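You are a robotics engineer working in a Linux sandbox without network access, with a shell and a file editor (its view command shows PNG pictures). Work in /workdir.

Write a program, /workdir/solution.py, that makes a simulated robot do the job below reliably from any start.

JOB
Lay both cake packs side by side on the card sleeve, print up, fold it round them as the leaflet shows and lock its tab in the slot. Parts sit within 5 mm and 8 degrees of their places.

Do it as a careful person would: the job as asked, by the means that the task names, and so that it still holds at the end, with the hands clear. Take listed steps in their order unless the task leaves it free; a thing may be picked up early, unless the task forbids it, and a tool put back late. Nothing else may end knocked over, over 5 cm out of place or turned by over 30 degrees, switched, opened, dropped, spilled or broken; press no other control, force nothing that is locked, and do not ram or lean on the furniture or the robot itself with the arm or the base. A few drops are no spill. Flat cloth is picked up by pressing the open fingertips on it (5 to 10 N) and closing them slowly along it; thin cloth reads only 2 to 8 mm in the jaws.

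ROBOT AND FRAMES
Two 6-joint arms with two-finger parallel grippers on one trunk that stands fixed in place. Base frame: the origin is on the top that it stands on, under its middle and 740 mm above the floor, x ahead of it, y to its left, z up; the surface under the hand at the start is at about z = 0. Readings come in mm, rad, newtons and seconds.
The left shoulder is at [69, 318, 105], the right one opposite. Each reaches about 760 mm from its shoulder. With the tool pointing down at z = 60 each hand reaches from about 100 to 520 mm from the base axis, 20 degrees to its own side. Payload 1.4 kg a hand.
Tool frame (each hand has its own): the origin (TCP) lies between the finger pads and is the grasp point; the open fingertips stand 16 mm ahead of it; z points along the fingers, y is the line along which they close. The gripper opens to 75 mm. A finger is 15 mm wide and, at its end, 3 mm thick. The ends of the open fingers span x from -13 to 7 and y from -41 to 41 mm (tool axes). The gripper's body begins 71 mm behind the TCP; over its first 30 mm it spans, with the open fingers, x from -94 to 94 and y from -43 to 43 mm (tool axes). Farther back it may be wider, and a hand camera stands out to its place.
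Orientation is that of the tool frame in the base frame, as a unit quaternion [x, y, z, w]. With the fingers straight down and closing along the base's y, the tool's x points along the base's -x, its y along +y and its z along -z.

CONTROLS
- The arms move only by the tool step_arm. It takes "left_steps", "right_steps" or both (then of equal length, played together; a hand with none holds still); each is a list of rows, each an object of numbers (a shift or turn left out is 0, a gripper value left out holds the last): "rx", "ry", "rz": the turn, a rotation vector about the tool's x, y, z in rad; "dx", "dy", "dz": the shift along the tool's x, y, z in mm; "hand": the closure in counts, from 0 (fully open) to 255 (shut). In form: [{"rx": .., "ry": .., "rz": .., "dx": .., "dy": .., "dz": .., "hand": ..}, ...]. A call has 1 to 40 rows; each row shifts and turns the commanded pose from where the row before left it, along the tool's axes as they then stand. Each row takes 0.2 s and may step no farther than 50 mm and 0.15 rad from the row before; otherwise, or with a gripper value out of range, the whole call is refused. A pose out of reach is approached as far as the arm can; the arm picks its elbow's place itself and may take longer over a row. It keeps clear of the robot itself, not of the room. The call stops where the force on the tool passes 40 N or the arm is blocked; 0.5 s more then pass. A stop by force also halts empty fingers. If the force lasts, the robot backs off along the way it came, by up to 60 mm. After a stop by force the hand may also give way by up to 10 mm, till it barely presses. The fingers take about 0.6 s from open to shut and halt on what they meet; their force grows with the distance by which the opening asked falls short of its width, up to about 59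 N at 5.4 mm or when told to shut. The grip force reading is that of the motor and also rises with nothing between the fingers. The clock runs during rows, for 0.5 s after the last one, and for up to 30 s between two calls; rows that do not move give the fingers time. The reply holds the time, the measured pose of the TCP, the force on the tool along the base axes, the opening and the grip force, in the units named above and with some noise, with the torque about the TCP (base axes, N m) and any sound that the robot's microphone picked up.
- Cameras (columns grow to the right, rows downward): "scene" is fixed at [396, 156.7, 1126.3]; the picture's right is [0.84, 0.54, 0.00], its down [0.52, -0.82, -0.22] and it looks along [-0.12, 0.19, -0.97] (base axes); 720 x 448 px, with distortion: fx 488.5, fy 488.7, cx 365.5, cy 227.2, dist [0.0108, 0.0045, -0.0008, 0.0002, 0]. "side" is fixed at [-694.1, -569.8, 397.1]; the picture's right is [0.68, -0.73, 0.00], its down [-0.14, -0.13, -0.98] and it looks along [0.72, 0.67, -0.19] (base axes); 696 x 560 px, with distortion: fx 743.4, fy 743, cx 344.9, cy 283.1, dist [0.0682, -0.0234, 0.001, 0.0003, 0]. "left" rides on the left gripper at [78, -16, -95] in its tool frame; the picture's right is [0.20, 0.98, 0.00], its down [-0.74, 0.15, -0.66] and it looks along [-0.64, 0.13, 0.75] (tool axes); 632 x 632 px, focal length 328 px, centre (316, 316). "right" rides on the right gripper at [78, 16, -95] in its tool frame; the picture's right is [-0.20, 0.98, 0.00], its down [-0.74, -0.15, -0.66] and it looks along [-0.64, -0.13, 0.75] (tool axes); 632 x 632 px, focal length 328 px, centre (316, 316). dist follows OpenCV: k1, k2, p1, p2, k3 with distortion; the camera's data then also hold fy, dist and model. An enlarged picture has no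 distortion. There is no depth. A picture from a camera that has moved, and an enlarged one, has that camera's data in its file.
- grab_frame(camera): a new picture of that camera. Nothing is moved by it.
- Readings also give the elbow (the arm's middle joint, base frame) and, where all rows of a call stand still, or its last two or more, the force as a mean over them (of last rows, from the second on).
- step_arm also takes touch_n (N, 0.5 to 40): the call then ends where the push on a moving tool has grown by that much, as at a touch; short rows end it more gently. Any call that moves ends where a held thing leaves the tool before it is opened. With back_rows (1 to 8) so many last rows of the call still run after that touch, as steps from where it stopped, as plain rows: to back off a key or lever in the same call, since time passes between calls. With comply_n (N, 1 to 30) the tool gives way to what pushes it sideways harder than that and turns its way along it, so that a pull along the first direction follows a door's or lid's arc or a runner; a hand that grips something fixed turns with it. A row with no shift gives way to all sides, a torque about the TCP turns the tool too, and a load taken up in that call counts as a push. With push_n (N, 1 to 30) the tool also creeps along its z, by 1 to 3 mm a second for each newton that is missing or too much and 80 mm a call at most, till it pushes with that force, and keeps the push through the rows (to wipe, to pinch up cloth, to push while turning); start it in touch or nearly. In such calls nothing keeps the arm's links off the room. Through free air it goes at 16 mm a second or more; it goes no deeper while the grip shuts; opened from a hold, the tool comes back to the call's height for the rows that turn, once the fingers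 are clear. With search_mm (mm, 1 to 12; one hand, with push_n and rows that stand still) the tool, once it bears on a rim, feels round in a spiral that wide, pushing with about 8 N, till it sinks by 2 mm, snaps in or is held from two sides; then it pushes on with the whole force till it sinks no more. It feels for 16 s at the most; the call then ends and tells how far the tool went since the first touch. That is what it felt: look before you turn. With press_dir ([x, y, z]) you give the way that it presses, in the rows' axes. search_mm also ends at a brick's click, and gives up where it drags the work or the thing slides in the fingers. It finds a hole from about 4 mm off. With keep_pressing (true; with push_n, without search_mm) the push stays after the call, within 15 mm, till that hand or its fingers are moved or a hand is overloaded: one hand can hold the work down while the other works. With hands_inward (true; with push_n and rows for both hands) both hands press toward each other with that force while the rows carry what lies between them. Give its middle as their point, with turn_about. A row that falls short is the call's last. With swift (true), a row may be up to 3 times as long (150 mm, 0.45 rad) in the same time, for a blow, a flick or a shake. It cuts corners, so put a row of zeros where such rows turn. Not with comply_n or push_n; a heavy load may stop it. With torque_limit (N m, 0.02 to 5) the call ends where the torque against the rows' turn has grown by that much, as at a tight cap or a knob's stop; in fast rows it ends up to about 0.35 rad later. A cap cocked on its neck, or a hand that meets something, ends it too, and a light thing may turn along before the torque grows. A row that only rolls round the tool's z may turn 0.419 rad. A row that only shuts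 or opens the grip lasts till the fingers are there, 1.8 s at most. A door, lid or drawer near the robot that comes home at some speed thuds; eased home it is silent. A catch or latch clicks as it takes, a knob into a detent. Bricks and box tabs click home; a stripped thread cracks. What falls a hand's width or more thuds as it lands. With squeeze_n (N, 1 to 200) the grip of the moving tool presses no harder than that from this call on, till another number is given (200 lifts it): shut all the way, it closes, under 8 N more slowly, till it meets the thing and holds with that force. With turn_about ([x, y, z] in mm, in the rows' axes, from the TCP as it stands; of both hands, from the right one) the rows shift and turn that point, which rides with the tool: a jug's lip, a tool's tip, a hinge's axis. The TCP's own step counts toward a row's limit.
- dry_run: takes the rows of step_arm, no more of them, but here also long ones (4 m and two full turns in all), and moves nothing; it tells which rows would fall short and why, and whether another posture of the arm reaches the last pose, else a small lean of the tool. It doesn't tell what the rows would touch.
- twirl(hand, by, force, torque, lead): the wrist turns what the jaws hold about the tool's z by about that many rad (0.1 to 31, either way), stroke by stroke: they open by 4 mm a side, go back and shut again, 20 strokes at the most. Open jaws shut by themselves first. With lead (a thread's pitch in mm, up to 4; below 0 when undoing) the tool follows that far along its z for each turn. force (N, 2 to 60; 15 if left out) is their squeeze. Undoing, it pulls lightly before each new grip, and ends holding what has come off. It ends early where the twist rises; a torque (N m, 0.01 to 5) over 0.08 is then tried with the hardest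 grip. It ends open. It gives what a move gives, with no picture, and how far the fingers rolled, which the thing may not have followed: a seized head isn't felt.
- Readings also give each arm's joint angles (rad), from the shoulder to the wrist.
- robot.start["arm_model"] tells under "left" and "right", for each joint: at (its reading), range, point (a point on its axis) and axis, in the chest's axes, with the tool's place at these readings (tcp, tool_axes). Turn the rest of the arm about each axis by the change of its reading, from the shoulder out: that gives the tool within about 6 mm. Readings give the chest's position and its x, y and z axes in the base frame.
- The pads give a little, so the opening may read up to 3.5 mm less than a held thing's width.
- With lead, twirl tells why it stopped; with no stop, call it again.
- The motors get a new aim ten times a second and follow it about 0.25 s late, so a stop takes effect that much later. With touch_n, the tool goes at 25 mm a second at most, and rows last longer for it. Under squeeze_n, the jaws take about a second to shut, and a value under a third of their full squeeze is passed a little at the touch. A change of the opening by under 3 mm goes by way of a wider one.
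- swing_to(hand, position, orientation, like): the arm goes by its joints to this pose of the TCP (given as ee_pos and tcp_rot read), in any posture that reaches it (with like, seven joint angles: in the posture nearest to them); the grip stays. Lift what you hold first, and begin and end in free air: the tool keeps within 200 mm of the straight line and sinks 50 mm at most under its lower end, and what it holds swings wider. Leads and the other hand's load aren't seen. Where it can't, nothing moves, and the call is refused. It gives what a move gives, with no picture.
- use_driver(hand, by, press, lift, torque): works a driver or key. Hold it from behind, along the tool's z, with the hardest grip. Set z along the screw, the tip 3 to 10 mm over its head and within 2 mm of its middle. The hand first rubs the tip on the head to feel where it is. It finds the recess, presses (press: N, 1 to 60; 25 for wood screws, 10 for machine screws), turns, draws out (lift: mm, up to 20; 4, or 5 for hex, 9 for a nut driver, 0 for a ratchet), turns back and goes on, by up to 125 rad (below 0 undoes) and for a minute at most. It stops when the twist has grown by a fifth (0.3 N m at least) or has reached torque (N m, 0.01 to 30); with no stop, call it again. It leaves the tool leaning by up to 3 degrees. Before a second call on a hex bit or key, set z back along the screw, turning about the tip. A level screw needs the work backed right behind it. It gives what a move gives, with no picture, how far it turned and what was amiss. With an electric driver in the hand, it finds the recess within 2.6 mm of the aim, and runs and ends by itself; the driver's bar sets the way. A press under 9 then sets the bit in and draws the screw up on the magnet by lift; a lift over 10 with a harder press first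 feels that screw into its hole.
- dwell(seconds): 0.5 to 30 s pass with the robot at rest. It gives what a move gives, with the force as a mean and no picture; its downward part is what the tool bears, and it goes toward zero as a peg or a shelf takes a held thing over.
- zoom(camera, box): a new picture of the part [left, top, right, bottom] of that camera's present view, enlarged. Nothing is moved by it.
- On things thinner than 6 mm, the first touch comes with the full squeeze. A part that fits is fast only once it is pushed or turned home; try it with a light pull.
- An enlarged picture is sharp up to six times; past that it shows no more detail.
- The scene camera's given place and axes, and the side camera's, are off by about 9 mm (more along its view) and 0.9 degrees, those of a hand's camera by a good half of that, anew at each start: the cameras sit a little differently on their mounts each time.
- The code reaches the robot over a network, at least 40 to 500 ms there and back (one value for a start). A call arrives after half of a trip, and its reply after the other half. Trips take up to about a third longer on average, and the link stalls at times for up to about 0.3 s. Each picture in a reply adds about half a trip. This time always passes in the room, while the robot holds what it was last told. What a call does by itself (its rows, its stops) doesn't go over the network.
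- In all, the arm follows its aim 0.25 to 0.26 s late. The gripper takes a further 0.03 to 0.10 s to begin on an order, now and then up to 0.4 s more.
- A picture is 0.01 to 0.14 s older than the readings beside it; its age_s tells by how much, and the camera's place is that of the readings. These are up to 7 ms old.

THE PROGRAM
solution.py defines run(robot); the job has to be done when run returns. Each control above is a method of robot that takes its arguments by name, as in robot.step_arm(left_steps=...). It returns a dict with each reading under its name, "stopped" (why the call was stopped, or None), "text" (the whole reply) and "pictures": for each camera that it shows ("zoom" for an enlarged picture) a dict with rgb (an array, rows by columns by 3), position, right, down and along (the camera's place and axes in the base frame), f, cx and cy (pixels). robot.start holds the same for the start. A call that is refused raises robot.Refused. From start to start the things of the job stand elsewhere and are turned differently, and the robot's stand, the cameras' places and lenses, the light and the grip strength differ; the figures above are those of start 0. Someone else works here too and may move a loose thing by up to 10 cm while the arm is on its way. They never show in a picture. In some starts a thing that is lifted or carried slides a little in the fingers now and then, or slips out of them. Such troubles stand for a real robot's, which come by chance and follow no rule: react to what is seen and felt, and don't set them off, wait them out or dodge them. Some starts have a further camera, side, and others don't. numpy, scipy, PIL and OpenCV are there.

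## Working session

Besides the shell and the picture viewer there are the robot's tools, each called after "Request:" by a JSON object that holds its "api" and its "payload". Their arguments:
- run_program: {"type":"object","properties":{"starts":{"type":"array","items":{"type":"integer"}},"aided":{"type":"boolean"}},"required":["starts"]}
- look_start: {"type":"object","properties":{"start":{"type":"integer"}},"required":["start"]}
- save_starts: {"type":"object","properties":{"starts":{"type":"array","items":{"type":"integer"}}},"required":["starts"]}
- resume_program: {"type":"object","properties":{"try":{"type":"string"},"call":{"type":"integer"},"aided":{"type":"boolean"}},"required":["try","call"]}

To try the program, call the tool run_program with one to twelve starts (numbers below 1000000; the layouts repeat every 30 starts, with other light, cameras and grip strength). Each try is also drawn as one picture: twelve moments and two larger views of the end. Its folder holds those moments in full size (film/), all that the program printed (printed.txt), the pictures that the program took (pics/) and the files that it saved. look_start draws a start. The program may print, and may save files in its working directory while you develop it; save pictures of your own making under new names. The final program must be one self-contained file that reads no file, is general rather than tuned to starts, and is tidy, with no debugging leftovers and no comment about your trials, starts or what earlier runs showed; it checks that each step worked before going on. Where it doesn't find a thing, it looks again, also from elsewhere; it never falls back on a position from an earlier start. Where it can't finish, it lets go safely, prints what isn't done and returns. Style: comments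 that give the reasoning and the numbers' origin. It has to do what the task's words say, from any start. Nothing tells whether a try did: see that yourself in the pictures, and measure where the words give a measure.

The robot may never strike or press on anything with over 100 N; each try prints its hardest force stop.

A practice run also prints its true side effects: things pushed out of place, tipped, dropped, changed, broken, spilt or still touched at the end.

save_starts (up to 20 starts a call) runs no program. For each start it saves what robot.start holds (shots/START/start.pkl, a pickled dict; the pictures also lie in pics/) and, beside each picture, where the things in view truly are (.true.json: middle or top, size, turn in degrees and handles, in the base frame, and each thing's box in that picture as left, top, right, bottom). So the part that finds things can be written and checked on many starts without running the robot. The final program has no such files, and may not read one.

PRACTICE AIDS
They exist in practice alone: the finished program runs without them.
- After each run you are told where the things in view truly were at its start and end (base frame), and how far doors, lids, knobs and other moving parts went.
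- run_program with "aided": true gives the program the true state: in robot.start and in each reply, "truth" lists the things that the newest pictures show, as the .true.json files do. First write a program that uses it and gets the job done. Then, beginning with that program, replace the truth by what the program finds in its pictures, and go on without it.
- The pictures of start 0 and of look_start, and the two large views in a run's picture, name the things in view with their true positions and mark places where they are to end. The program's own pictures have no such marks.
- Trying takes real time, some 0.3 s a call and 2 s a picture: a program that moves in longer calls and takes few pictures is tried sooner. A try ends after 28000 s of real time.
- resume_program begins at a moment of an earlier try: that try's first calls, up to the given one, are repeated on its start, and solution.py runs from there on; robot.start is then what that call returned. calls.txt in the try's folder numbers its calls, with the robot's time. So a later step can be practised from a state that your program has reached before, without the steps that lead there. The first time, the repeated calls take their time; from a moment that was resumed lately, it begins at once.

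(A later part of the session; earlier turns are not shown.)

```bash
cd /workdir && cat src/g_job.py
```

```text
# ------------------------------------------------------------------------------------ the job

GAP = 7.0       # left between the packs at first, for the finger that sets the second one down
PARALLAX = 0.6  # seen from one end, a pack on the sleeve seems so much farther off than it is
FIRST_PLACE = 34.0      # the pack next to the hinges is laid 1.5 mm short of the first of them
# The hinges' spring leans the locked sleeve over till its tab wall bears on the far pack. So that
# pack goes as near to the slot as it safely can; 2.5 mm nearer, it would bar the tab's way.
FAR_PLACE = -19.0
STAGGER = 31.0  # so far below the one on the top, a fingertip has good leverage on the tab wall
LOCKED_FOLDS, SPRUNG_FOLDS = rad([86.0, 94.0, 86.0]), rad([55.0, 55.0, 72.0])
RESTING_FOLDS = [CURLED_FOLDS, FLAT_FOLDS, rad([3, 3, 66]), rad([22, 15, 66]), SPRUNG_FOLDS, LOCKED_FOLDS]


class Job(Cell):
    """The steps of the job. Each looks at how things stand, so it can be begun again."""

    creased = False

    def sleeve(self):
        return self.belief.things()[SLEEVE]

    def camera_side(self):
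        """The hand works from the side of the sleeve that its arm is on."""
        return np.sign(placed(inv(self.sleeve()), [[*self.room.base, 0]])[0, Y])

    def hand_at(self, x, z, lean, tilt, finger=0.0):
        return self.sleeve() @ hand_at(x, z, lean, tilt, self.camera_side(), finger=finger)

    def on_sleeve(self, pack):
        """A pack's x and y in the sleeve's frame, and its angle from lying crosswise."""
        x, y, yaw = spot_of(inv(self.sleeve()) @ self.belief.things()[pack])
        return np.array([x, y + PARALLAX * self.camera_side(), wrapped(yaw - np.pi / 2, np.pi)])

    def disturb(self, mm, degrees):
        """Allow for the sleeve having moved so much, and the packs on it by a third of that."""
        for thing, share in (SLEEVE, 1), (PACKS[0], 1 / 3), (PACKS[1], 1 / 3):
            self.belief.loosen(thing, share * mm, share * degrees)

    # ---- sliding the sleeve

    def bring_sleeve(self):
        """Slide the flat sleeve to a place where the hand has room for the whole fold."""
        for strokes in range(36):
            sleeve, *packs = self.belief.spots()
            path, aside = self.slides.plan(sleeve, packs)
            here, there = self.room.folding_room(path[[0, -1]])[0]
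            gap = max(sleeve_to_pack(sleeve, pack) for pack in packs)
            if gap > 22 and here > max(min(there - 5 - strokes, 24), 0):
                return
            if aside:
                self.carry(PACKS[aside[0][0]], inv(self.sleeve()) @ flat(aside[0][1]))
            else:
                self.slide(SLEEVE, self.slides.stroke(path, packs), *SLEEVE_PRESSES)
        raise Setback('the sleeve does not get to a place with room for folding')

    def slide(self, thing, spots, presses, width, newtons):
        """Slide a thing through these spots under the two fingertips, as far as they have room."""
        moves = inv(flat(spots[0])) @ flat(spots)
        tools = flat(spots)[:, None] @ presses
        # The friction on the table, about 0.4 of the push, would tip the soft wrist.
        ways = np.gradient(placed(tools, FINGERTIPS), axis=0)
        pushes = DOWN + 0.4 * (ways / (norm(ways, axis=-1, keepdims=True) + 0.01)).mean(-2)
        boxes = self.boxes(set(PACKS) - {thing})
        room = np.stack([self.room.pressing_room(tools, width, n * pushes, boxes) for n in newtons], 1)
        room[0] = np.minimum(room[0], [self.room.pressing_room(tools[0], width, n * DOWN) for n in newtons])
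        room[0] = np.minimum(room[0], self.room.room_for(shift(z=30) @ tools[0], width))
        room = np.minimum.accumulate(room)
        merit = ((np.minimum(room, 15) + 15 * (room > -3)).clip(0).sum(0)
                 * np.linspace(1, 0.7, len(presses)) * np.power(newtons, 0.4)[:, None])
        hard, way = np.unravel_index(merit.argmax(), merit.shape)
        press, done = presses[way], room[:, hard, way] > -3
        if done.sum() < 2:
            raise Setback(f'the fingers cannot get at {NAMES[thing]}')
        self.travel_to(shift(z=30) @ flat(spots[0]) @ press, width)
        self.glance()
        if thing in self.doubted:
            raise Setback(f'{NAMES[thing]} is not where it was')
        if Slides.apart(spots[0], self.belief.spots()[thing]) > 12:
            return
        start = self.belief.things()[thing]
        pressed = self.press(start @ press, newtons[hard])
        try:
            self.glide(start @ moves[done] @ inv(start) @ pressed, force=newtons[hard] * pushes[done, way])
        finally:
            slid = spot_of(inv(start) @ self.tool() @ inv(pressed) @ start)
            self.belief.put(thing, start @ flat(slid))
            self.belief.loosen(thing, 5 + 0.1 * norm(slid[:2]) + 20 * abs(slid[2]), 3 + 15 * abs(slid[2]))
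        self.debug(('stroke', spot_of(moves[done][-1]), slid, newtons[hard], way))
        self.draw_back()
        self.look([thing])

    # ---- laying the packs

    def drag_out(self, pack):
        """Drag a pack that no grip fits to where the hand has room."""
        spot, other = self.belief.spots()[[pack, 3 - pack]]
        angle, length = rad(np.arange(0, 360, 15)), np.arange(0, 125, 5)[:, None]
        spots = spot + length[..., None] * np.c_[np.cos(angle), np.sin(angle), 0 * angle]
        free = self.room.resting_room(spots, other)
        merit = np.minimum(self.room.upright_room(spots), 30) + np.minimum(free, 15) - length / 20
        merit[~np.logical_and.accumulate(free > np.minimum(free[0], 0) - 3) | (length < 20)] = -np.inf
        last, way = np.unravel_index(merit.argmax(), merit.shape)
        if not last:
            raise Setback('a pack is out of reach')
        self.slide(pack, spots[:last + 1, way], *PACK_PRESSES)

    def choose_grip(self, pack, place):
        """A grip and opening that fit where the pack is and is to go, and the place for it."""
        T, places = self.belief.things()[pack], place @ turn(Z, np.array([0, np.pi]))
        q = self.room.joints_for(T @ GRIPS)
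        there = self.room.joints_for((self.sleeve() @ places)[:, None] @ GRIPS)
        room = np.minimum(self.room.gripping_room(T, GRIPS),
                          self.room.gripping_room(self.sleeve() @ places, GRIPS))
        merit = np.minimum(room, 30) - 20 * AWKWARD - 2 * np.nan_to_num(norm(there - q, axis=-1))
        # A leaning grip tips the pack a little: good enough to park it, not to lay it in place.
        merit[(room < -4) | (place[Z, 3] > CARD / 2) & (AWKWARD > 1)] = -np.inf
        widths = np.array([OPEN, 64, 56])
        others = self.boxes(set(PACKS) - {pack})
        beside = np.array([self.room.clearance(q, width, others) for width in widths])
        merit = merit + (2 * np.minimum(beside, 0) + widths[:, None] / 4)[:, None]
        width, way, grip = np.unravel_index(merit.argmax(), merit.shape)
        if not np.isfinite(merit.max()):
            return None
        return GRIPS[grip], widths[width], places[way]

    def pick_up(self, pack, place):
        """Grip a pack and lift it. Returns its place, turned the way that suits the grip."""
        for _ in range(4):
            choice, before = self.choose_grip(pack, place), self.belief.spots()[pack]
            if choice is None:
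                return None
            grip, width, turned = choice
            self.travel_to(shift(z=HOVER - GRIP_HEIGHT) @ self.belief.things()[pack] @ grip, width)
            # The last look comes this late, because someone may have moved it meanwhile.
            if pack not in self.glance():
                self.rise(40)
                self.look([pack])
            if norm((self.belief.spots()[pack] - before) * [1, 1, 60]) < 8:
                break
        T = self.belief.things()[pack]
        self.go(shift(z=HOVER - GRIP_HEIGHT - 6) @ T @ grip)
        self.arm.settle(1.2 if width < OPEN else 3)
        self.go(T @ grip, 8)
        self.belief.loosen(pack, 2, 2)
        if self.tool()[Z, 3] > (T @ grip)[Z, 3] + 9:
            raise Setback('the fingers came down on something')
        self.arm.settle(2.5)
        self.arm.grip(0, squeeze=15)
        if not self.holds_pack():
            self.belief.loosen(pack, 20, 10)
            raise Setback('the fingers did not get the pack')
        # The pads centre it and line it up; along them it stays as it lay.
        held = vector_of(inv(grip) @ inv(T) @ self.tool()) * [1, 0, 1, 0, 1, 0]
        self.belief.put(pack, inv(grip @ pose(held)), [5, 0.5, 3, 0.02, 0.07, 0.02])
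        self.belief.held = pack
        self.rise(24, 8)
        return turned

    def holds_pack(self):
        # The pads give, so a pack reads up to 3.5 mm less than its width; held askew it reads more.
        return PACK[Y] - 4.5 < self.arm.width < PACK[Y] + 10

    def check_hold(self):
        if not self.holds_pack():
            raise Setback('the pack slipped out of the fingers')

    def release(self, height, width, spread=2.0):
        """Open the hand and rise. The pack is then below it, to within about `spread` mm."""
        pack, T = self.belief.held, self.tool() @ self.load()
        self.belief.held = None
        self.belief.put(pack, shift(z=height) @ flat(spot_of(T)), [spread, spread, 0, 0, 0, spread / 50])
        self.arm.grip(width)
        self.rise(HOVER - GRIP_HEIGHT, 6)

    def carry(self, pack, place, aside=0.0):
        """Move a pack to this pose in the sleeve's frame, coming in from `aside` along its x."""
        turned = self.pick_up(pack, place)
        if turned is None:
            sleeve, *packs = self.belief.spots()
            cost, spot = self.slides.parking(packs[pack - 1], packs[2 - pack], sleeve[None])
            if cost == np.inf or place[Z, 3] < CARD / 2:
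                return self.drag_out(pack)
            return self.carry(pack, inv(self.sleeve()) @ flat(spot))

        def over(height, x=0.0):
            return self.sleeve() @ shift(x, 0, height) @ turned @ inv(self.load())

        self.check_hold()
        self.travel_to(over(22, aside))
        self.check_hold()
        self.glance()
        self.go(over(22))
        self.arm.settle()
        self.go(over(5), 6)
        self.arm.settle(0.9)
        self.check_hold()
        self.go(over(-2), 3)
        self.release(place[Z, 3], PACK[Y] + (4 if aside else 12))
        self.belief.loosen(SLEEVE, 1, 0.5)
        if pack not in self.glance():
            self.look([pack])

    def lies_at(self, pack, x, play=2.5):
        return (np.abs(self.on_sleeve(pack) - [x, 0, 0]) < [play, 2.1, rad(4)]).all()

    def lay_packs(self):
        """Lay the packs crosswise on the base panel, the one next to the hinges first."""
        places = FIRST_PLACE, FIRST_PLACE - PACK[Y] - GAP
        crosswise = shift(0, -PARALLAX * self.camera_side(), CARD) @ turn(Z, np.pi / 2)
        for _ in range(8):
            first, second = sorted(PACKS, key=lambda pack: norm(self.on_sleeve(pack)[:2] - [36, 0]))
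            if self.lies_at(first, places[0] - 1.5, 4) and self.lies_at(second, places[1] + 1.5, 4):
                return
            if self.lies_at(first, places[0]):
                x = self.on_sleeve(first)[X] - PACK[Y] - GAP
                self.carry(second, shift(x) @ crosswise, aside=-15)
            else:
                self.carry(first, shift(places[0]) @ crosswise)
        raise Setback('the packs do not come to lie in their places')

    def packs_within(self, along, across, degrees):
        """Whether both packs are so near (mm along and across the sleeve) to their places."""
        spots = np.array(sorted(map(self.on_sleeve, PACKS), key=lambda spot: -spot[X]))
        spots[:, X] -= PACK_PLACES
        return (np.abs(spots) < [along, across, rad(degrees)]).all()

    def snug_packs(self):
        """Nudge the far pack off the slot. The side wall will bring the near one up to it."""
        pack = min(PACKS, key=lambda pack: self.on_sleeve(pack)[X])

        def beside(x, z):
            return self.hand_at(x - PACK[Y] / 2, z, *NUDGING, -OPEN / 2)

        # Seen from beyond, the pack's glossy side mirrors the lip. So the camera stays just over
        # its top, 33 mm from the sleeve's middle, from where the lip still shows.
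        view = beside(-33 - (inv(self.sleeve()) @ beside(0, 58) @ self.mount)[X, 3], 58)
        self.travel_to(view, OPEN)
        aim = FAR_PLACE
        for nudges in range(4):
            if len(self.glance()) < 3:
                raise Setback('packs and sleeve cannot be made out')
            x = self.on_sleeve(pack)[X]
            if x > FAR_PLACE - 1.3 or nudges == 3:
                return
            if nudges:
                aim += min(0.7 * (FAR_PLACE - x), 2)
            self.go(beside(x - 8, 54))
            self.go(beside(x - 7, 20), 6)
            self.arm.settle()
            self.go(beside(aim, 20), 2)
            self.arm.settle()
            self.debug(('square', 2, x))
            self.go(beside(x - 6, 54), 6)
            self.go(view)
            self.belief.loosen(SLEEVE, 1.5, 0.5)
            self.belief.loosen(pack, 3, 1.5)

    # ---- folding

    def see_folds(self, guesses):
        """Measure the hinges, which are likely to be near one of these guesses."""
        self.belief.bend(guesses[0], 8)
        self.guesses = list(guesses)
        self.look([SLEEVE, *PACKS])

    def curled(self):
        """Whether the top stands steep enough to be pushed over, with its tab wall bent."""
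        side, top, tab = np.degrees(self.belief.folds())
        return side + top > 48 and tab > 52

    def locked(self):
        return np.abs(self.belief.folds() - LOCKED_FOLDS).max() < rad(12)

    def crease(self):
        """Pinch the tab wall and bend the hinges so far that the card stays curled."""
        if self.curled():
            return
        folds = np.degrees(self.belief.folds())
        tilt = pinch_tilt(self.camera_side(), self.arm.side)
        lean = max(folds.sum(), PINCH_LEAN)

        def astride(along):
            # Opened by 26 mm, with the lower fingertip no nearer to the table than 3 mm.
            x, z, _ = on_panel(folds, 3, along)
            return self.hand_at(x, max(z, 3 + 13 * np.cos(rad(lean))), lean, tilt)

        def pinching(angles):
            return self.hand_at(*on_panel(angles, 3, PINCH_DEPTH), tilt)

        self.travel_to(shift(z=25) @ astride(62), 26)
        self.creased = True
        self.go(astride(62))
        # The hand's errors are other ones in this slanting posture, so it looks once more.
        self.glance([SLEEVE])
        self.debug(('astride', 62))
        folds = np.degrees(self.belief.folds())
        self.go(astride(45), 6)
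        self.arm.settle()
        self.go(astride(18), 8)
        self.debug(('astride', 18))
        # Jaws that shut askew on card that lies on the table jerk it from under the packs.
        # So the lower finger first lifts the wall, till that lies along the pads.
        low, folds = folds + [0, 0, lean - folds.sum()], np.maximum(folds, [18, 14, 0])
        self.go(pinching(low), 3, width=14)
        self.glide([pinching(row) for row in between([low, folds], [1.5, 1.5, 3])])
        self.arm.grip(0, squeeze=15)
        # Card reads 1.1 to 1.4 mm in the jaws, and nothing reads 0.
        pinched = 0.5 < self.arm.width < 4
        self.debug(('pinched', 0))
        for goal in CREASING:
            if not 0.5 < self.arm.width < 4:
                break
            self.glide([pinching(row) for row in between([folds, goal], [2.5, 3, 6])])
            folds = np.array(goal, float)
        self.belief.bend(rad(folds), 8)
        self.debug(('creased', 0))
        self.arm.grip(30 if pinched else 20)
        self.go(self.hand_at(*on_panel(folds, 3, 75), tilt), 8)
        self.disturb(9, 4)
        self.see_folds(RESTING_FOLDS[:4])
        if not self.curled():
            raise Setback('the card does not stay curled')

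    def move_tips(self, top, outer, tilt):
        """Bring one fingertip to `top` and the other to `outer` (x, z)."""
        across = np.subtract(top, outer)
        lean = 90 + np.degrees(np.arctan2(across[1], across[0]))
        # The jaws make a change of under 3 mm by way of a wider opening.
        width = norm(across) if abs(norm(across) - self.arm.width) > 3 else None
        self.go(self.hand_at(*np.add(top, outer) / 2, lean, tilt), 5, width)

    def see_tab(self):
        """Where (x, z) the end of the tab is now."""
        self.disturb(2, 1)
        self.belief.bend(self.belief.folds().copy(), 4)
        if SLEEVE not in self.glance():
            raise Setback('the tab cannot be made out')
        return (panel_frames(self.belief.folds())[3] @ shift(PANELS[3] / 2 + TAB))[[X, Z], 3]

    def nip(self, width, narrower, inward, lift):
        """Close and shift the hand a little, with its fingertips still STAGGER apart in height."""
        tool = self.belief.tool(self.arm.goal)
        lean = np.arcsin(STAGGER / narrower) - np.arcsin(STAGGER / width)
        pivot = shift(*placed(tool, [[0, 0, TIP]])[0]) @ turn(Z, self.belief.spots()[SLEEVE, 2])
        self.go(pivot @ shift(inward, 0, lift) @ turn(Y, -lean) @ inv(pivot) @ tool, 4, narrower)

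    def tuck_in(self, width):
        """Lower the tab into the slot by sight. Returns whether it clicked."""
        # The arm can't make small sideways moves, but the opening can: each mm of closing
        # brings the tab 1.4 mm inward. It sinks 1.5 mm for each mm that the hand does.
        aim, self.arm.clicked = SLOT + 0.3, False
        for _ in range(16):
            x, z = self.see_tab()
            self.debug(('tab', x, z, aim))
            if self.arm.clicked:
                break
            if z < 7.5 and abs(aim - x) < 0.8:
                hover = self.belief.tool(self.arm.goal)
                self.glide(shift(z=np.array([-0.4, -0.7, -0.7]) * z) @ hover,
                           force=np.outer([0, 0.5, 1], 3 * DOWN))
                if self.arm.clicked:
                    break
                aim -= np.clip(self.see_tab()[0] - SLOT, -1.5, 1.5)
                self.debug(('missed', aim))
                self.go(shift(z=1.5) @ hover, 3)
            elif z < CARD + 0.7:
                self.rise(max(self.arm.miss() - 3, 2.5))
            else:
                narrower = np.clip(width - np.clip((aim - x) / 1.4, -4, 4), 42, 66)
                inward = min(aim - x, 3) if width == narrower == 42 else 0
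                self.nip(width, narrower, inward, np.clip((5.5 - z) / 1.5, -8, 0))
                width = narrower
        return self.arm.clicked

    def push_over(self, tilt):
        """Lay the top over the packs with one fingertip, and open the hand beside it."""
        side, top = np.degrees(self.belief.folds()[:2])
        stages = [(side, top, np.interp(side + top, [48, 66, 160], [38, 50, 76]))]
        stages += [stage for stage in PUSHING_OVER if stage[0] + stage[1] > side + top + 10]
        self.travel_to(self.hand_at(*on_panel((side, top, 0), 2, 68, 28)[:2], stages[0][2], tilt + 6), 0)
        self.disturb(2, 1)
        self.belief.bend(SPRUNG_FOLDS, 8)
        self.glide([self.hand_at(*on_panel((side, top, 0), 2, 68, 3)[:2], lean, tilt)
                    for side, top, lean in between([stages[0]] + stages, [2.5, 3, 3])])
        self.arm.settle(2)
        self.debug(('square', 0))
        # A sliding fingertip would drag the top along. So the hand shifts as it opens, and the
        # jaws, which follow their orders sooner than the arm, get them a row later.
        x, z, _ = on_panel((*PUSHING_OVER[-1][:2], 0), 2, 68, 3)
        widths = np.r_[0:72:6, 66]
        holding = [self.hand_at(x, z, PUSHING_OVER[-1][2], tilt, width / 2) for width in widths[1:]]
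        self.glide(holding, widths[:-1])
        self.disturb(4, 2)
        self.belief.bend(rad([88, 84, 66]), 7)
        if SLEEVE not in self.glance():
            self.belief.bend(SPRUNG_FOLDS, 8)
            raise Setback('the top cannot be made out')
        self.debug(('square', 1))

    def lock(self):
        """Push the curled card over the packs and steer the tab into the slot."""
        if self.locked():
            return
        self.crease()
        tilt = max(LOCK_TILTS, key=lambda tilt: min(
            self.room.room_for(self.sleeve() @ lock_poses(self.camera_side(), tilt), 40).min(), 5))
        self.push_over(tilt)
        # One fingertip holds the top down, but still 12 mm above the packs so that the tab
        # clears the lip. The other comes down beyond the tab wall's hinge and bends that square.
        top = np.array([-3.0, 56.0])
        for outer in (-68, 66), (-68, 48), (-66, 36), (-58, 28), (-51, top[1] - STAGGER):
            self.move_tips(top, outer, tilt)
        self.belief.bend(rad([86, 87, 87]), 5)
        clicked = self.tuck_in(norm(top - outer))
        self.go(self.hand_at(top[X], 52, 110, tilt, 32), 6, width=64)
        self.go(self.hand_at(-28, 120, 110, tilt, 32))
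        self.see_folds([LOCKED_FOLDS, SPRUNG_FOLDS][::1 if clicked else -1])
        if not self.locked():
            raise Setback('the tab did not lock')

    def retire(self):
        self.step_aside(self.outline(PACKS))

    def debug(self, tag):
        pass

    # ---- setbacks

    def draw_back(self):
        """Take the fingers 45 mm off the work: along themselves, or else where there is room."""
        tool = self.belief.tool(self.arm.goal)
        outward = np.r_[tool[:2, 3] - self.room.base, 0] / norm(tool[:2, 3] - self.room.base)
        ways = np.array([-tool[:3, Z] + DOWN / -2, -DOWN, outward - DOWN, -outward - DOWN])
        ways = ways / norm(ways, axis=-1, keepdims=True) * np.arange(0, 50, 9)[:, None, None]
        tools = shift(*np.moveaxis(ways, -1, 0)) @ tool
        room = self.room.clearance(self.belief.readings_for(tools), self.arm.width)
        free = np.logical_and.accumulate(room > np.minimum(room[0], 0) - 3)
        way = free.sum(0).argmax()
        self.glide(tools[free[:, way], way])

    def let_go(self):
        """Set down what is held, and take the fingers off the work, as far as that goes."""
        if self.belief.held and self.holds_pack():
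            with suppress(Setback):
                self.rise(-(self.tool() @ self.load())[Z, 3], 5)
        with suppress(Setback):
            if not self.belief.held:
                self.arm.grip(min(self.arm.width + 8, OPEN))
            elif self.holds_pack():
                self.release(CARD / 2, PACK[Y] + 12, 4)
            else:
                self.release(CARD / 2, OPEN, 15)
        if self.tool()[Z, 3] < (200 if self.creased else 80):
            with suppress(Setback):
                self.draw_back()

    def persist(self, step):
        """Do a step; after a setback let go, look at everything anew and try again."""
        for attempt in range(10):
            try:
                if attempt:
                    self.let_go()
                    self.disturb(9, 4)
                    if self.creased:
                        self.guesses = [self.belief.folds().copy()] + RESTING_FOLDS
                    self.look([SLEEVE, *PACKS])
                return step(self)
            except (Setback, self.robot.Refused) as setback:
                print('Setback:', setback)
                if "robot's body" in str(setback):
                    self.room.wariness += 3
        raise Setback('it kept going wrong')

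    def prepare(self):
        self.survey()
        self.slides = Slides(self.room)


def run(robot):
    steps = {'finding the things': Job.prepare, 'making room for the fold': Job.bring_sleeve,
             'laying the packs on the sleeve': Job.lay_packs,
             'drawing the packs together': Job.snug_packs, 'folding and locking': Job.lock,
             'taking the hand away': Job.retire}
    job, left = None, list(steps)
    try:
        job = Job(robot)
        for name, step in steps.items():
            job.persist(step)
            left.remove(name)
    except Setback as setback:
        print(f"Giving up, as {setback}. Not done: {', '.join(left)}.")
        if job:
            job.let_go()
            with suppress(Setback, robot.Refused):
                job.retire()
        return
    if job.packs_within(5, 5, 8):
        print('Both packs are in the sleeve, and its tab is locked.')
    else:
        print('Not done: the tab is locked, but a pack lies over 5 mm or 8 degrees off its place.')
```

```bash
cd /workdir && cat dev/ph.py dev/lk.sh dev/hook.py dev/res.py && python3 dev/ph.py runs/066_*
```

```text
import sys,re
for d in sys.argv[1:]:
    L=open(d+'/log.txt').read().split('\n'); out=[]
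    for l in L:
        tag=None
        for k,t in (('< lay_packs','lay'),('< snug_packs','snug'),("'astride', 18",'ast'),("'pinched'",'pin'),('< crease','cre'),('square [0]','over'),('square [1]','open'),('dbg tab','t'),('< tuck_in','in'),('END','end')):
            if k in l: tag=t
        m=re.search(r'T\[[^\]]*\]( tilt\d+)? f\[([^\]]*)\]([^|]*)',l)
        if tag and m:
            p=sorted(float(x) for x in re.findall(r'P\((-?[\d.]+),',m.group(3)))
            s=' '.join('%.0f'%x for x in p)+('' if tag in('lay','snug','ast','pin') else ' /'+m.group(2).split(',')[0])
            if not (tag=='t' and out and out[-1]=='t:'+s): out.append(tag+':'+s)
    print(d[-7:],' | '.join(out))
cat $(ls -d runs/*_start$1 | tail -1)/log.txt | grep "dbg\|< crease\|< lock\|< tuck\|click\|Setback" | grep -v "astride\|'creased" | cut -c1-220 | sed 's/miss[0-9.]* //; s/F[^T]* T\[[^]]*\]//; s/,22\/[0-9]*//g'


# ======================= dev hooks
import pickle, time as _time, traceback
np.set_printoptions(precision=1, suppress=True, linewidth=220)
TRUTH = {}
_print = print; _log = open('log.txt', 'w'); _T0 = _time.time()
def print(*a, **k):
    _print(*a, file=_log, flush=True)
    if a and isinstance(a[0], str) and a[0].startswith(('Setback', 'Not done', 'Giving', 'Both', 'Trace', 'END')): _print(*[str(x)[:110] if a[0][0] == 'S' else x for x in a])
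LOG = []; FORCES = []; RESUME = None
class Spy:
    def __init__(s, robot):
        s._r = robot; s.start = robot.start; s.Refused = robot.Refused; s.n = 0; s.note(robot.start)
    def note(s, r):
        s.last = r
        for t in r.get('truth') or []:
            if t['name'] != 'cake pack': TRUTH[t['name']] = t
        P = [t for t in r.get('truth') or [] if t['name'] == 'cake pack']
        if r.get('truth'): TRUTH['packs'] = P
        return r
    def __getattr__(s, k):
        def call(**kw):
            s.n += 1
            r = s.note(getattr(s._r, k)(**kw))
            if k == 'step_arm' and CELL:
                a = CELL[0].arm; FORCES.append((s.n, a.side, joints_for(pose_read(r, a.name), a.side), joints_for(a.aim, a.side), r[a.name + '_contact_force'], r[a.name + '_torque']))
            for l in r['text'].split('\n'):
                if l.startswith('heard'): print('   ', s.n, l)
            return r
        return call
def _sp(t): return np.r_[t['centre'][:2], rad(t['yaw'])]
def truth_line(B=None):
    if 'card sleeve' not in TRUTH: return ''
    S = flat(_sp(TRUTH['card sleeve'])); o = f"T{np.r_[S[:2,3], TRUTH['card sleeve']['yaw']].round().astype(int)}"
    if TRUTH['card sleeve']['tilt']: o += f" tilt{TRUTH['card sleeve']['tilt']}"
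    o += ' f' + str([round(TRUTH.get('card sleeve ' + k, {}).get('now', -99)) for k in ('side wall', 'top panel', 'tab wall')])
    for t in TRUTH.get('packs', []):
        e = spot_of(inv(S) @ flat(_sp(t))); o += f" P({e[0]:.1f},{e[1]:.1f},{t['centre'][2]:.0f}/{np.degrees(e[2])%180:.0f}" + (f" tilt{t['tilt']}" if t['tilt'] else '') + ')'
    return o
def belief_line(c):
    B = c.belief; th = B.things()
    if B.held: th[B.held] = c.tool() @ th[B.held]
    s = spot_of(th[0]); o = f"B{np.r_[s[:2], np.degrees(s[2])].round().astype(int)} f{np.degrees(B.folds()).round().astype(int)}"
    for T in th[1:]:
        e = spot_of(inv(th[0]) @ T); o += f" P({e[0]:.1f},{e[1]:.1f},{T[2,3]+20:.0f}/{np.degrees(e[2])%180:.0f})"
    return o
def overlay(B, p):
    im = p.rgb[..., ::-1].astype('B').copy(); im[p.blind, 2] = 120
    try:
        o = Outline(p, B.camera(p), B.boxes(p.joints), (0, 1, 2), p.blind); uv = B.predict(p, o, B.x); out, h = o.measure(p, uv, 3)
        for a, b, c in zip(uv, out, h): cv2.circle(im, tuple(np.int32(a + .5)), 1, (255, 0, 0) if c and not abs(b) < 2.4 else (0, 255, 0) if abs(b) < 2.4 else (0, 0, 255), -1)
    except Exception as e: print('overlay', e)
    return im
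CELL = []
_see = Belief.see; _fit = Belief.fit; _depth = [0]
def fit(B, p, things):
    r = _fit(B, p, things); B._last = r[2], r[3]; return r
def see(B, p, things=(0, 1, 2)):
    if _depth[0]: return _see(B, p, things)
    c = CELL[0]; t0 = _time.process_time(); before = B.tool(c.arm.q); rel0 = inv(before) @ B.things()[0]
    state = pickle.dumps(B.__dict__)
    _depth[0] = 1
    try: r = _see(B, p, things)
    finally: _depth[0] = 0
    n = c.robot.n; jump = (inv(B.things()[0]) @ B.tool(c.arm.q) - inv(rel0))[:3, 3]
    print(f"{n} see {'scene' if p.mount is None else 'hand'} {list(things)} ok{sorted(r[0])} no{sorted(r[1])} {B._last[0]}/{B._last[1]} {_time.process_time()-t0:.1f}s jump{jump} {belief_line(c)}\n        {truth_line()}")
    cv2.imwrite(f'ov{n:03d}.jpg', overlay(B, p))
    pickle.dump(dict(B=pickle.loads(state), things=things, p={k: (v.astype('B') if k == 'rgb' else v) for k, v in p.__dict__.items() if k in ('rgb', 'given', 'focal', 'centre', 'distortion', 'size', 'mount', 'joints')}, blind=np.packbits(p.blind), truth=dict(TRUTH)), open(f'see{n:03d}.pkl', 'wb'))
    return r
Belief.see = see; Belief.fit = fit
_learn = Arm.learn
def learn(a):
    LOG.append((a.goal.copy(), a.heading.copy(), joints_for(a.aim, a.side) - a.q, a.weight_torques(a.goal)))
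    print(a.robot.n, 'travel miss %.1f' % a.miss(), 'lag', (joints_for(a.aim, a.side) - a.q) * 1e3, 'head', a.heading.astype(int), 'err', (a.goal - a.q) * 1e3)
    _learn(a)
Arm.learn = learn
_mr = Cell.measure_room
def mr(c):
    CELL[:] = [c]; _mr(c)
    print('room leaflet', c.leaflet[:2], np.degrees(c.leaflet[2]).round(), 'edges', c.room.table.inside(c.room.base), 'offsets', np.degrees(c.belief.x[:6]), 'shift', c.belief.x[Belief.AT['shift']], 'true leaflet', spot_of(flat(_sp(TRUTH['twin pack leaflet'])) @ shift(0, -96))[:2] if 'twin pack leaflet' in TRUTH else '')
Cell.measure_room = mr

def tips_line(c):
    P = placed(inv(c.sleeve()) @ c.tool(), [[0, s * c.arm.width / 2, TIP] for s in (-1, 1)]); P = P[np.argsort(P[:, 0] + .3 * P[:, 2])]
    return f"B{P[0]} A{P[1]} w{c.arm.width} miss{c.arm.miss():.1f} F{c.robot.last.get(c.arm.name + '_contact_force')}"
def true_tab():
    try: return (panel_frames(rad([TRUTH['card sleeve ' + k]['now'] for k in ('side wall', 'top panel', 'tab wall')]))[3] @ shift(23.5))[[0, 2], 3]
    except KeyError: return ''
def debug(c, tag):
    if tag[0] in ('astride', 'pinched', 'creased') and tag[1] != 62 and TRUTH: c.robot.grab_frame(camera=c.arm.name)
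    if tag[0] == 'stroke': tag = f"stroke {tag[1] * [1, 1, 57.3]} read {tag[2] * [1, 1, 57.3]} true {spot_of(inv(BEFORE[0]) @ flat(_sp(TRUTH['card sleeve']))) * [1, 1, 57.3] if BEFORE else ''} N{tag[3]} way{tag[4]}"
    elif tag[0] == 'square' and TRUTH: c.robot.grab_frame(camera='scene'); tag = f'square {np.array(tag[1:])} true {true_tab()}'
    elif tag[0] in ('tab', 'missed'): tag = f'{tag[0]} {np.array(tag[1:])} true {true_tab()}'
    print(c.robot.n, 'dbg', tag, tips_line(c), truth_line())
BEFORE = []
_press = Cell.press
def press(c, *a):
    r = _press(c, *a); BEFORE[:] = [flat(_sp(TRUTH['card sleeve']))] if 'card sleeve' in TRUTH else []; return r
Cell.press = press
Job.debug = debug
class Pk(pickle.Pickler):
    def persistent_id(s, o):
        if isinstance(o, Spy): return 'robot'
        if isinstance(o, type) and globals().get(o.__name__) is o and o.__name__ in 'Job Cell Arm Belief Room Table Slides Picture'.split(): return o.__name__
    def reducer_override(s, o):
        if isinstance(o, (Job, Arm, Belief, Room, Table, Slides, Picture)):
            d = dict(o.__dict__)
            if isinstance(o, Job): d['scenes'] = d['scenes'][:2]
            return copyreg._reconstructor, (type(o), object, None), d
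        return NotImplemented
import copyreg, gzip
def checkpoint(c, name):
    with gzip.open(f'ck{c.robot.n:03d}_{name}.pkl', 'wb', compresslevel=1) as f: Pk(f).dump(c)
def restore(fn, robot):
    u = pickle.Unpickler(gzip.open(fn)); u.persistent_load = lambda k: robot if k == 'robot' else globals()[k]
    return u.load()
def traced(cls, name, show=lambda c, a, r: ''):
    f = getattr(cls, name)
    def g(c, *a, **k):
        if name in ('bring_sleeve', 'lay_packs', 'snug_packs', 'lock', 'tuck_in', 'push_over'): checkpoint(c, name)
        print(f"{c.robot.n} > {name} [{_time.time()-_T0:.0f}s]"); r = f(c, *a, **k); print(c.robot.n, '<', name, show(c, a, r)); return r
    setattr(cls, name, g)
for _n in 'bring_sleeve slide drag_out pick_up release lay_packs snug_packs crease lock tuck_in let_go find see_folds'.split():
    if _n != 'find': traced(Job, _n, lambda c, a, r: tips_line(c) + ' ' + truth_line())
traced(Cell, 'press', lambda c, a, r: f'sunk {r[2,3]-a[0][2,3]:.1f} ' + tips_line(c))
_restate = Arm.restate
def restate(a):
    m = a.miss(); _restate(a); print(a.robot.n, f'restate {m:.1f} -> {a.miss():.1f}')
Arm.restate = restate
_settle = Arm.settle
def settle(a, within=1.2):
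    m = a.miss(); n = a.robot.n; _settle(a, within); print(a.robot.n, f'settle {m:.1f} -> {a.miss():.1f} in {a.robot.n-n}')
Arm.settle = settle
_plan = Slides.plan
def plan(S, sleeve, packs):
    path, aside = _plan(S, sleeve, packs); f, cam = S.room.folding_room(path[[0, -1]])
    print('plan', path[0, :2], np.degrees(path[0, 2]).round(), '->', path[-1, :2], np.degrees(path[-1, 2]).round(), 'room', f, 'cam', cam[1], 'len %.0f' % S.apart(path[1:], path[:-1]).sum(), 'aside', aside)
    return path, aside
Slides.plan = plan
_run = run
def run(robot):
    robot = Spy(robot)
    try:
        if RESUME:
            job = restore(RESUME[0], robot); robot.n = int(RESUME[0].split('/ck')[1][:3]); CELL[:] = [job]
            RESUME[1](job)
        else: _run(robot)
    except Exception: print(traceback.format_exc())
    print('END', robot.n, 'calls', f'{_time.time()-_T0:.0f}s', truth_line(), '|', belief_line(CELL[0]))
    pickle.dump((LOG, FORCES), open('lag.pkl', 'wb'))
def rest(job):
    for s in (Job.lock, Job.retire): job.persist(s)
RESUME = (CK, rest)
start86 lay:-22 35 | snug:-20 35 | ast:-20 35 | pin:-20 31 | cre:-20 31 /37 | over:-21 30 /95 | open:-20 31 /95 | t:-20 31 /89 | t:-20 30 /88 | in:-20 30 /88 | end:-20 30 /88
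start87 lay:-23 35 | snug:-19 35 | ast:-19 35 | pin:-18 36 | cre:-18 35 /45 | over:-20 31 /95 | open:-20 31 /95 | t:-20 31 /90 | t:-20 31 /89 | t:-18 31 /88 | in:-18 31 /88 | end:-18 31 /88
start88 lay:-24 35 | snug:-19 35 | ast:-19 35 | pin:-19 34 | cre:-18 34 /44 | over:-19 30 /96 | open:-19 30 /96 | t:-19 30 /91 | t:-19 31 /88 | t:-19 32 /88 | t:-15 34 /88 | t:-15 34 /85 | t:-15 34 /83 | in:-15 34 /84 | end:-15 34 /84
start89 lay:-23 34 | snug:-19 34 | ast:-19 34 | pin:-18 36 | cre:-18 35 /32 | over:-18 35 /89 | open:-18 35 /90 | t:-15 34 /86 | t:-15 34 /85 | t:-15 34 /83 | t:-15 34 /82 | t:-15 34 /83 | in:-15 34 /83 | end:-15 34 /83
start90 lay:-23 38 | snug:-18 38 | ast:-18 38 | pin:-18 37 | cre:-19 35 /28 | over:-19 34 /81 | open:-18 34 /76 | t:-17 34 /77 | t:-16 35 /80 | t:-16 35 /82 | in:-16 35 /83 | end:-16 35 /83
start91 lay:-21 40 | snug:-18 40 | ast:-18 40 | pin:-18 38 | cre:-18 34 /37 | over:-18 31 /94 | open:-18 31 /94 | t:-19 31 /89 | t:-18 31 /89 | in:-18 31 /89 | end:-18 31 /89
start92 lay:-24 34 | snug:-20 34 | ast:-20 34 | pin:-19 35 | cre:-19 34 /35 | over:-20 32 /93 | open:-20 32 /93 | t:-20 32 /88 | t:-19 32 /88 | t:-18 32 /87 | t:-18 32 /86 | in:-18 35 /86 | end:-18 35 /86
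start93 lay:-22 35 | snug:-19 34 | ast:-19 34 | pin:-18 36 | cre:-18 36 /27 | over:-18 35 /80 | open:-18 35 /72 | t:-17 35 /77 | t:-15 35 /81 | t:-16 34 /83 | in:-16 34 /83 | end:-16 34 /83
start94 lay:-24 34 | snug:-18 34 | ast:-18 34 | pin:-19 32 | cre:-19 32 /39 | over:-19 32 /94 | open:-19 32 /94 | t:-19 32 /88 | t:-20 32 /85 | t:-18 32 /85 | t:-18 32 /86 | t:-18 33 /84 | in:-18 33 /85 | end:-18 33 /85
start95 lay:-25 34 | snug:-18 34 | ast:-18 34 | pin:-18 35 | cre:-18 34 /33 | over:-18 34 /91 | open:-18 34 /91 | t:-18 34 /85 | t:-16 34 /85 | in:-16 34 /84 | end:-16 34 /84
start96 lay:-25 34 | snug:-19 34 | ast:-19 34 | pin:-18 32 | cre:-20 32 /36 | over:-20 31 /94 | open:-20 31 /94 | t:-20 31 /88 | t:-18 32 /87 | in:-18 32 /87 | end:-18 32 /87
start97 lay:-23 34 | snug:-18 34 | ast:-18 34 | pin:-17 35 | cre:-18 34 /32 | over:-18 34 /88 | open:-18 34 /89 | t:-18 34 /84 | t:-17 34 /85 | t:-17 34 /84 | t:-17 34 /83 | t:-16 34 /83 | in:-16 34 /84 | end:-16 34 /84
```

```bash
cd /workdir && cat src/e_motion.py && sed -n 1,120p src/d_plans.py
```

```text
# ---------------------------------------------------------------------------- moving the arm

def pose_read(reply, name):
    T = shift(*reply[name + '_ee_pos'])
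    T[:3, :3] = Rotation.from_quat(reply[name + '_tcp_rot']).as_matrix()
    return T


ARM_NAMES = {1: 'left', -1: 'right'}


class Arm:
    """Drives one arm so that its joints come to read what is asked for.

    Friction leaves each joint short of its command, and weight pulls it down. Both are
    learnt from the moves through free air and added to the commands.
    """

    def __init__(self, robot, side, weight_torques):
        self.robot, self.side, self.name = robot, side, ARM_NAMES[side]
        self.weight_torques = weight_torques
        self.clicked = False
        self.take(robot.start)
        self.aim = links(self.q, side)[-1]          # the commanded pose that rows start from
        self.goal, self.heading, self.trim = self.q, np.zeros(6), np.zeros(6)
        # The sums of a ridge regression for each joint, on heading, weight and a constant.
        self.squares, self.products = np.array([np.diag([0.2, 1.0, 0.5])] * 6), np.zeros((6, 3))

    def take(self, reply):
        self.q = joints_for(pose_read(reply, self.name), self.side)
        self.width, self.angles = reply[self.name + '_grip_width'], reply[self.name + '_joint angles']
        self.clicked |= 'click' in reply['text']

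    def causes(self):
        return np.stack([self.heading, self.weight_torques(self.goal), np.ones(6)], -1)

    def lead(self):
        """How far the command has to be ahead of the goal."""
        return (np.linalg.solve(self.squares, self.products[..., None])[..., 0] * self.causes()).sum(-1)

    def learn(self):
        causes, lag = self.causes(), joints_for(self.aim, self.side) - self.q
        if np.abs(lag).max() < 0.1:
            self.squares = self.squares + causes[:, :, None] * causes[:, None]
            self.products = self.products + causes * lag[:, None]

    def head_for(self, q, change, least, force=(0, 0, 0)):
        """The rows that take the command on to this goal."""
        self.heading = np.where(np.abs(change) > least, np.sign(change), self.heading)
        self.goal, rows = q, []
        command = links(q + self.lead() + self.trim + bearing(q, self.side, force), self.side)[-1]
        for T in straight(self.aim, command, 45, 0.14):
            step = vector_of(inv(self.aim) @ T).tolist()
            rows.append(dict(zip(('dx', 'dy', 'dz', 'rx', 'ry', 'rz'), step)))
            self.aim = T
        return rows

    def restate(self):
        """Give the command anew, in full: a row that is cut short leaves it somewhere else."""
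        with suppress(self.robot.Refused):
            self.take(self.robot.swing_to(
                hand=self.name, position=self.aim[:3, 3].tolist(), like=self.angles,
                orientation=Rotation.from_matrix(self.aim[:3, :3]).as_quat().tolist()))

    def send(self, rows, **options):
        for first in range(0, len(rows), 40):
            reply = self.robot.step_arm(**{self.name + '_steps': rows[first:first + 40]}, **options)
            self.take(reply)
            short = [line for line in reply['text'].splitlines() if 'out of reach' in line]
            if reply['stopped'] or short:
                self.goal, self.trim = self.q, np.zeros(6)
                self.aim = links(self.q + self.lead(), self.side)[-1]
                self.restate()
                raise Setback(reply['stopped'] or short[0])

    @staticmethod
    def closure(width):
        return int(np.clip(round(255 * (1 - width / OPEN)), 0, 255))

    def follow(self, path, width=None, force=(0, 0, 0), **options):
        """Go through these postures, one to a row, with these openings and pushing so hard."""
        if not (slack(path) > -0.05).all():
            raise Setback('the hand cannot reach that far')
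        rows = []
        for q, opening, push in zip(path, np.broadcast_to(width, len(path)),
                                    np.broadcast_to(force, (len(path), 3))):
            hand = {} if opening is None else {'hand': self.closure(opening)}
            rows += [{**row, **hand} for row in self.head_for(q, q - self.goal, 4e-4, push)]
        self.send(rows, **options)

    def grip(self, width, squeeze=200):
        self.send([{'hand': self.closure(width)}, {}], squeeze_n=squeeze)

    def miss(self):
        """How far (mm) the fingertips are from their goal."""
        tips = placed(links(np.array([self.q, self.goal]), self.side)[-1], FINGERTIPS)
        return norm(tips[0] - tips[1], axis=-1).max()

    def settle(self, within=1.2):
        """Trim the command till the hand is there. Only for a hand that touches nothing."""
        for _ in range(3):
            if self.miss() < within:
                break
            if self.miss() > 25:
                raise Setback('the hand is held back')
            error = self.goal - self.q
            self.trim = self.trim + 0.9 * error
            self.send(self.head_for(self.goal, error, 3e-3))


# ---------------------------------------------------------------------------- hand poses

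def hand_at(x, z, lean=90.0, tilt=0.0, camera=1, y=0.0, finger=0.0):
    """The tool's pose in a thing's frame, with the fingers closing in its x-z plane.

    The point between the fingertips, or the one `finger` mm beside it, is at (x, y, z).
    lean is the angle from the x axis up to the fingers; tilt then tips the hand toward the
    side (+y or -y) that its camera is on. Both are in degrees.
    """
    return (shift(x, y, z) @ turn(Y, rad(90.0 - lean)) @ shift(-finger)
            @ turn(Z, camera * np.pi / 2) @ turn(X, np.pi) @ turn(Y, -rad(tilt)) @ shift(z=-TIP))


def on_panel(folds, panel, along, off=0.0):
    """x, z and slope of a point on a panel, `along` from its hinge and `off` its outer face."""
    T = panel_frames(rad(np.array(folds, float)))[panel] @ shift(along - PANELS[panel] / 2, 0, -off)
    return T[X, 3], T[Z, 3], float(sum(folds[:panel]))


# Tilted by 45 degrees, the wide side of the gripper points up: the hand can then pinch the tab
# wall just above the table and swing it over the packs.
PINCH_LEAN, PINCH_DEPTH = 42.0, 24.0
# A hinge springs back to about half of its sharpest crease. So the tab wall's hinge is first
# bent far past square; then the side wall is stood up and the top begun.
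CREASING = [(5, 5, 70), (6, 6, 100), (6, 6, 141), (10, 10, 100), (30, 25, 75), (50, 35, 60),
            (60, 40, 55), (70, 45, 45), (78, 50, 35), (85, 55, 25), (65, 45, 50), (42, 30, 62)]
CURLED_FOLDS = rad([40.0, 26.0, 66.0])
LOCK_TILTS = 30.0, 38.0, 22.0, 45.0     # the first shows the tab best; the others reach elsewhere
# Side wall and top as the fingertip pushes them over, and the hand's lean.
PUSHING_OVER = [(40, 26, 50), (54, 40, 60), (66, 53, 68), (74, 67, 73), (80, 80, 76), (84, 88, 76)]
NUDGING = 114.0, 12.0   # lean and tilt with one fingertip beside a pack and the other above both
GRIP_HEIGHT, HOVER = 25.0, 56.0     # of the fingertips, to hold a pack and to pass over one


def pinch_tilt(camera, side):
    """The camera sits off the middle; where that puts it lower, it allows less tilt."""
    return 45.0 if camera == side else 38.0


def lock_poses(camera, tilt):
    """The poses that bound the hand's way as it pushes the top over and tucks the tab in."""
    poses = [hand_at(*on_panel((side, top, 0), 2, 68)[:2], lean, tilt, camera)
             for side, top, lean in PUSHING_OVER[::2]]
    return np.array(poses + [hand_at(-27, 30, 128, tilt, camera), hand_at(-60, 110, 110, tilt, camera)])


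def fold_poses(camera, side):
    """The poses that bound the hand's way through the whole fold."""
    tilt = pinch_tilt(camera, side)
    poses = [hand_at(x, z, PINCH_LEAN, tilt, camera) for x, z in ((270, 46), (267, 21), (228, 13))]
    poses += [hand_at(*on_panel(folds, 3, PINCH_DEPTH), tilt, camera) for folds in CREASING]
    poses += [hand_at(90, 190, 120, tilt, camera), hand_at(150, 105, 50, 40, camera),
              hand_at(7, 30, 90, 10, camera), hand_at(7, 75, 90, 10, camera),
              hand_at(-20, 72, *NUDGING, camera)]
    return np.r_[poses, lock_poses(camera, LOCK_TILTS[0])]


def grips():
    """Ways to hold a pack, as tool poses in its frame, and how awkward each one is."""
    camera, tilt, lean = grid([-1, 1], [-15, 0, 12, 25, 38], [90, 78, 102, 68, 112]).T
    # A leaning hand has one fingertip higher, which must still get below the pack's top.
    height = GRIP_HEIGHT - 0.25 * np.abs(lean - 90)
    awkward = np.abs(tilt - 8) / 60 + np.abs(lean - 90) / 8
    return turn(Z, np.pi / 2) @ hand_at(0, height, lean, tilt, camera), awkward


GRIPS, AWKWARD = grips()


def presses(places, yaws, tilts, height=CARD):
    """Ways to press both fingertips on a thing's middle line, the handiest first."""
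    # A tilt of 10 degrees puts the wrist right above them, so that the push doesn't bend it.
    tilt, x, yaw = grid(tilts, places, yaws).T
    return shift(x) @ turn(Z, rad(yaw)) @ hand_at(0, height, 90, tilt)


# For each kind of thing: the presses, an opening with which both fingertips stay on it at any
# yaw, and the pushes (N) to choose from. A harder one holds better; a lighter one needs less room.
SLEEVE_PRESSES = presses([95, 60, 130, 30, 165, 0], range(0, 360, 30), [10, 24, -6, 38]), 62.0, (12, 7)
PACK_PRESSES = presses([0, -35, 35], range(0, 360, 30), [10, 24, -6, 38], PACK[Z]), 20.0, (5,)


# -------------------------------------------------------------------------------- planning

# Balls (x, y, z, radius) that cover the links, in their frames, as the pictures show them.
ARM_BALLS = [[[0, 0, z, 38] for z in (150, 210)] + [[0, 0, 264, 58]],
             [[x, 0, 58, 40] for x in (60, 120, 180)] + [[245, 0, 60, 46]],
             [[74, 0, z, 40] for z in (5, 60)]]
FINGER_BALLS = [[0, 1.5, 14, 2], [-17, 3.5, -1, 3.5], [3, 3.5, -1, 3.5], [-44, 6, -30, 6],
                [0, 8, -25, 8], [-84, 8, -48, 8], [-4, 14, -54, 14], [-44, 14, -58, 14],
                [-80, 14, -62, 14]]
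PACK_BALLS = grid([-52, -18, 18, 52], [-17, 17], [8, 32], [10])
TABLE_BOX = shift(z=-500), np.array([2000, 2000, 500 + CARD])


class Room:
    """What the arm has to keep clear of. Postures are given as the joints read them."""

    def __init__(self, belief, leaflet, table, idle):
        self.side, self.leaflet, self.table = belief.side, leaflet, table
        self.base = arm_base(self.side)
        self.offsets, self.moved = belief.errors(belief.middle, belief.x)
        # The robot works from the nearest edge; a wall may stand behind any other one.
        self.walled = np.argsort(table.inside(self.base))[1:]
        # Two balls of 110 mm cover the forearm's end and the hand of the arm that stays idle.
        _, _, wrist, tool = links(idle, -self.side)
        self.idle = wrist[:3, 3], placed(tool, [[0, 0, -70]])[0]
        self.wariness = 5.0     # mm added to what the robot's own guard is known to keep free

    def frames(self, q):
        return [self.moved @ T for T in links(q + self.offsets, self.side)]

    def joints_for(self, tool):
        return joints_for(inv(self.moved) @ tool, self.side) - self.offsets

    def hand_balls(self, width):
        body = [[-44, 0, -135, 34], [-44, 0, -100, 34], [84, -18 * self.side, -100, 20],
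                [35, -8 * self.side, -112, 12], *grid([-80, -5], [-31, 31], [-68], [12])]
```

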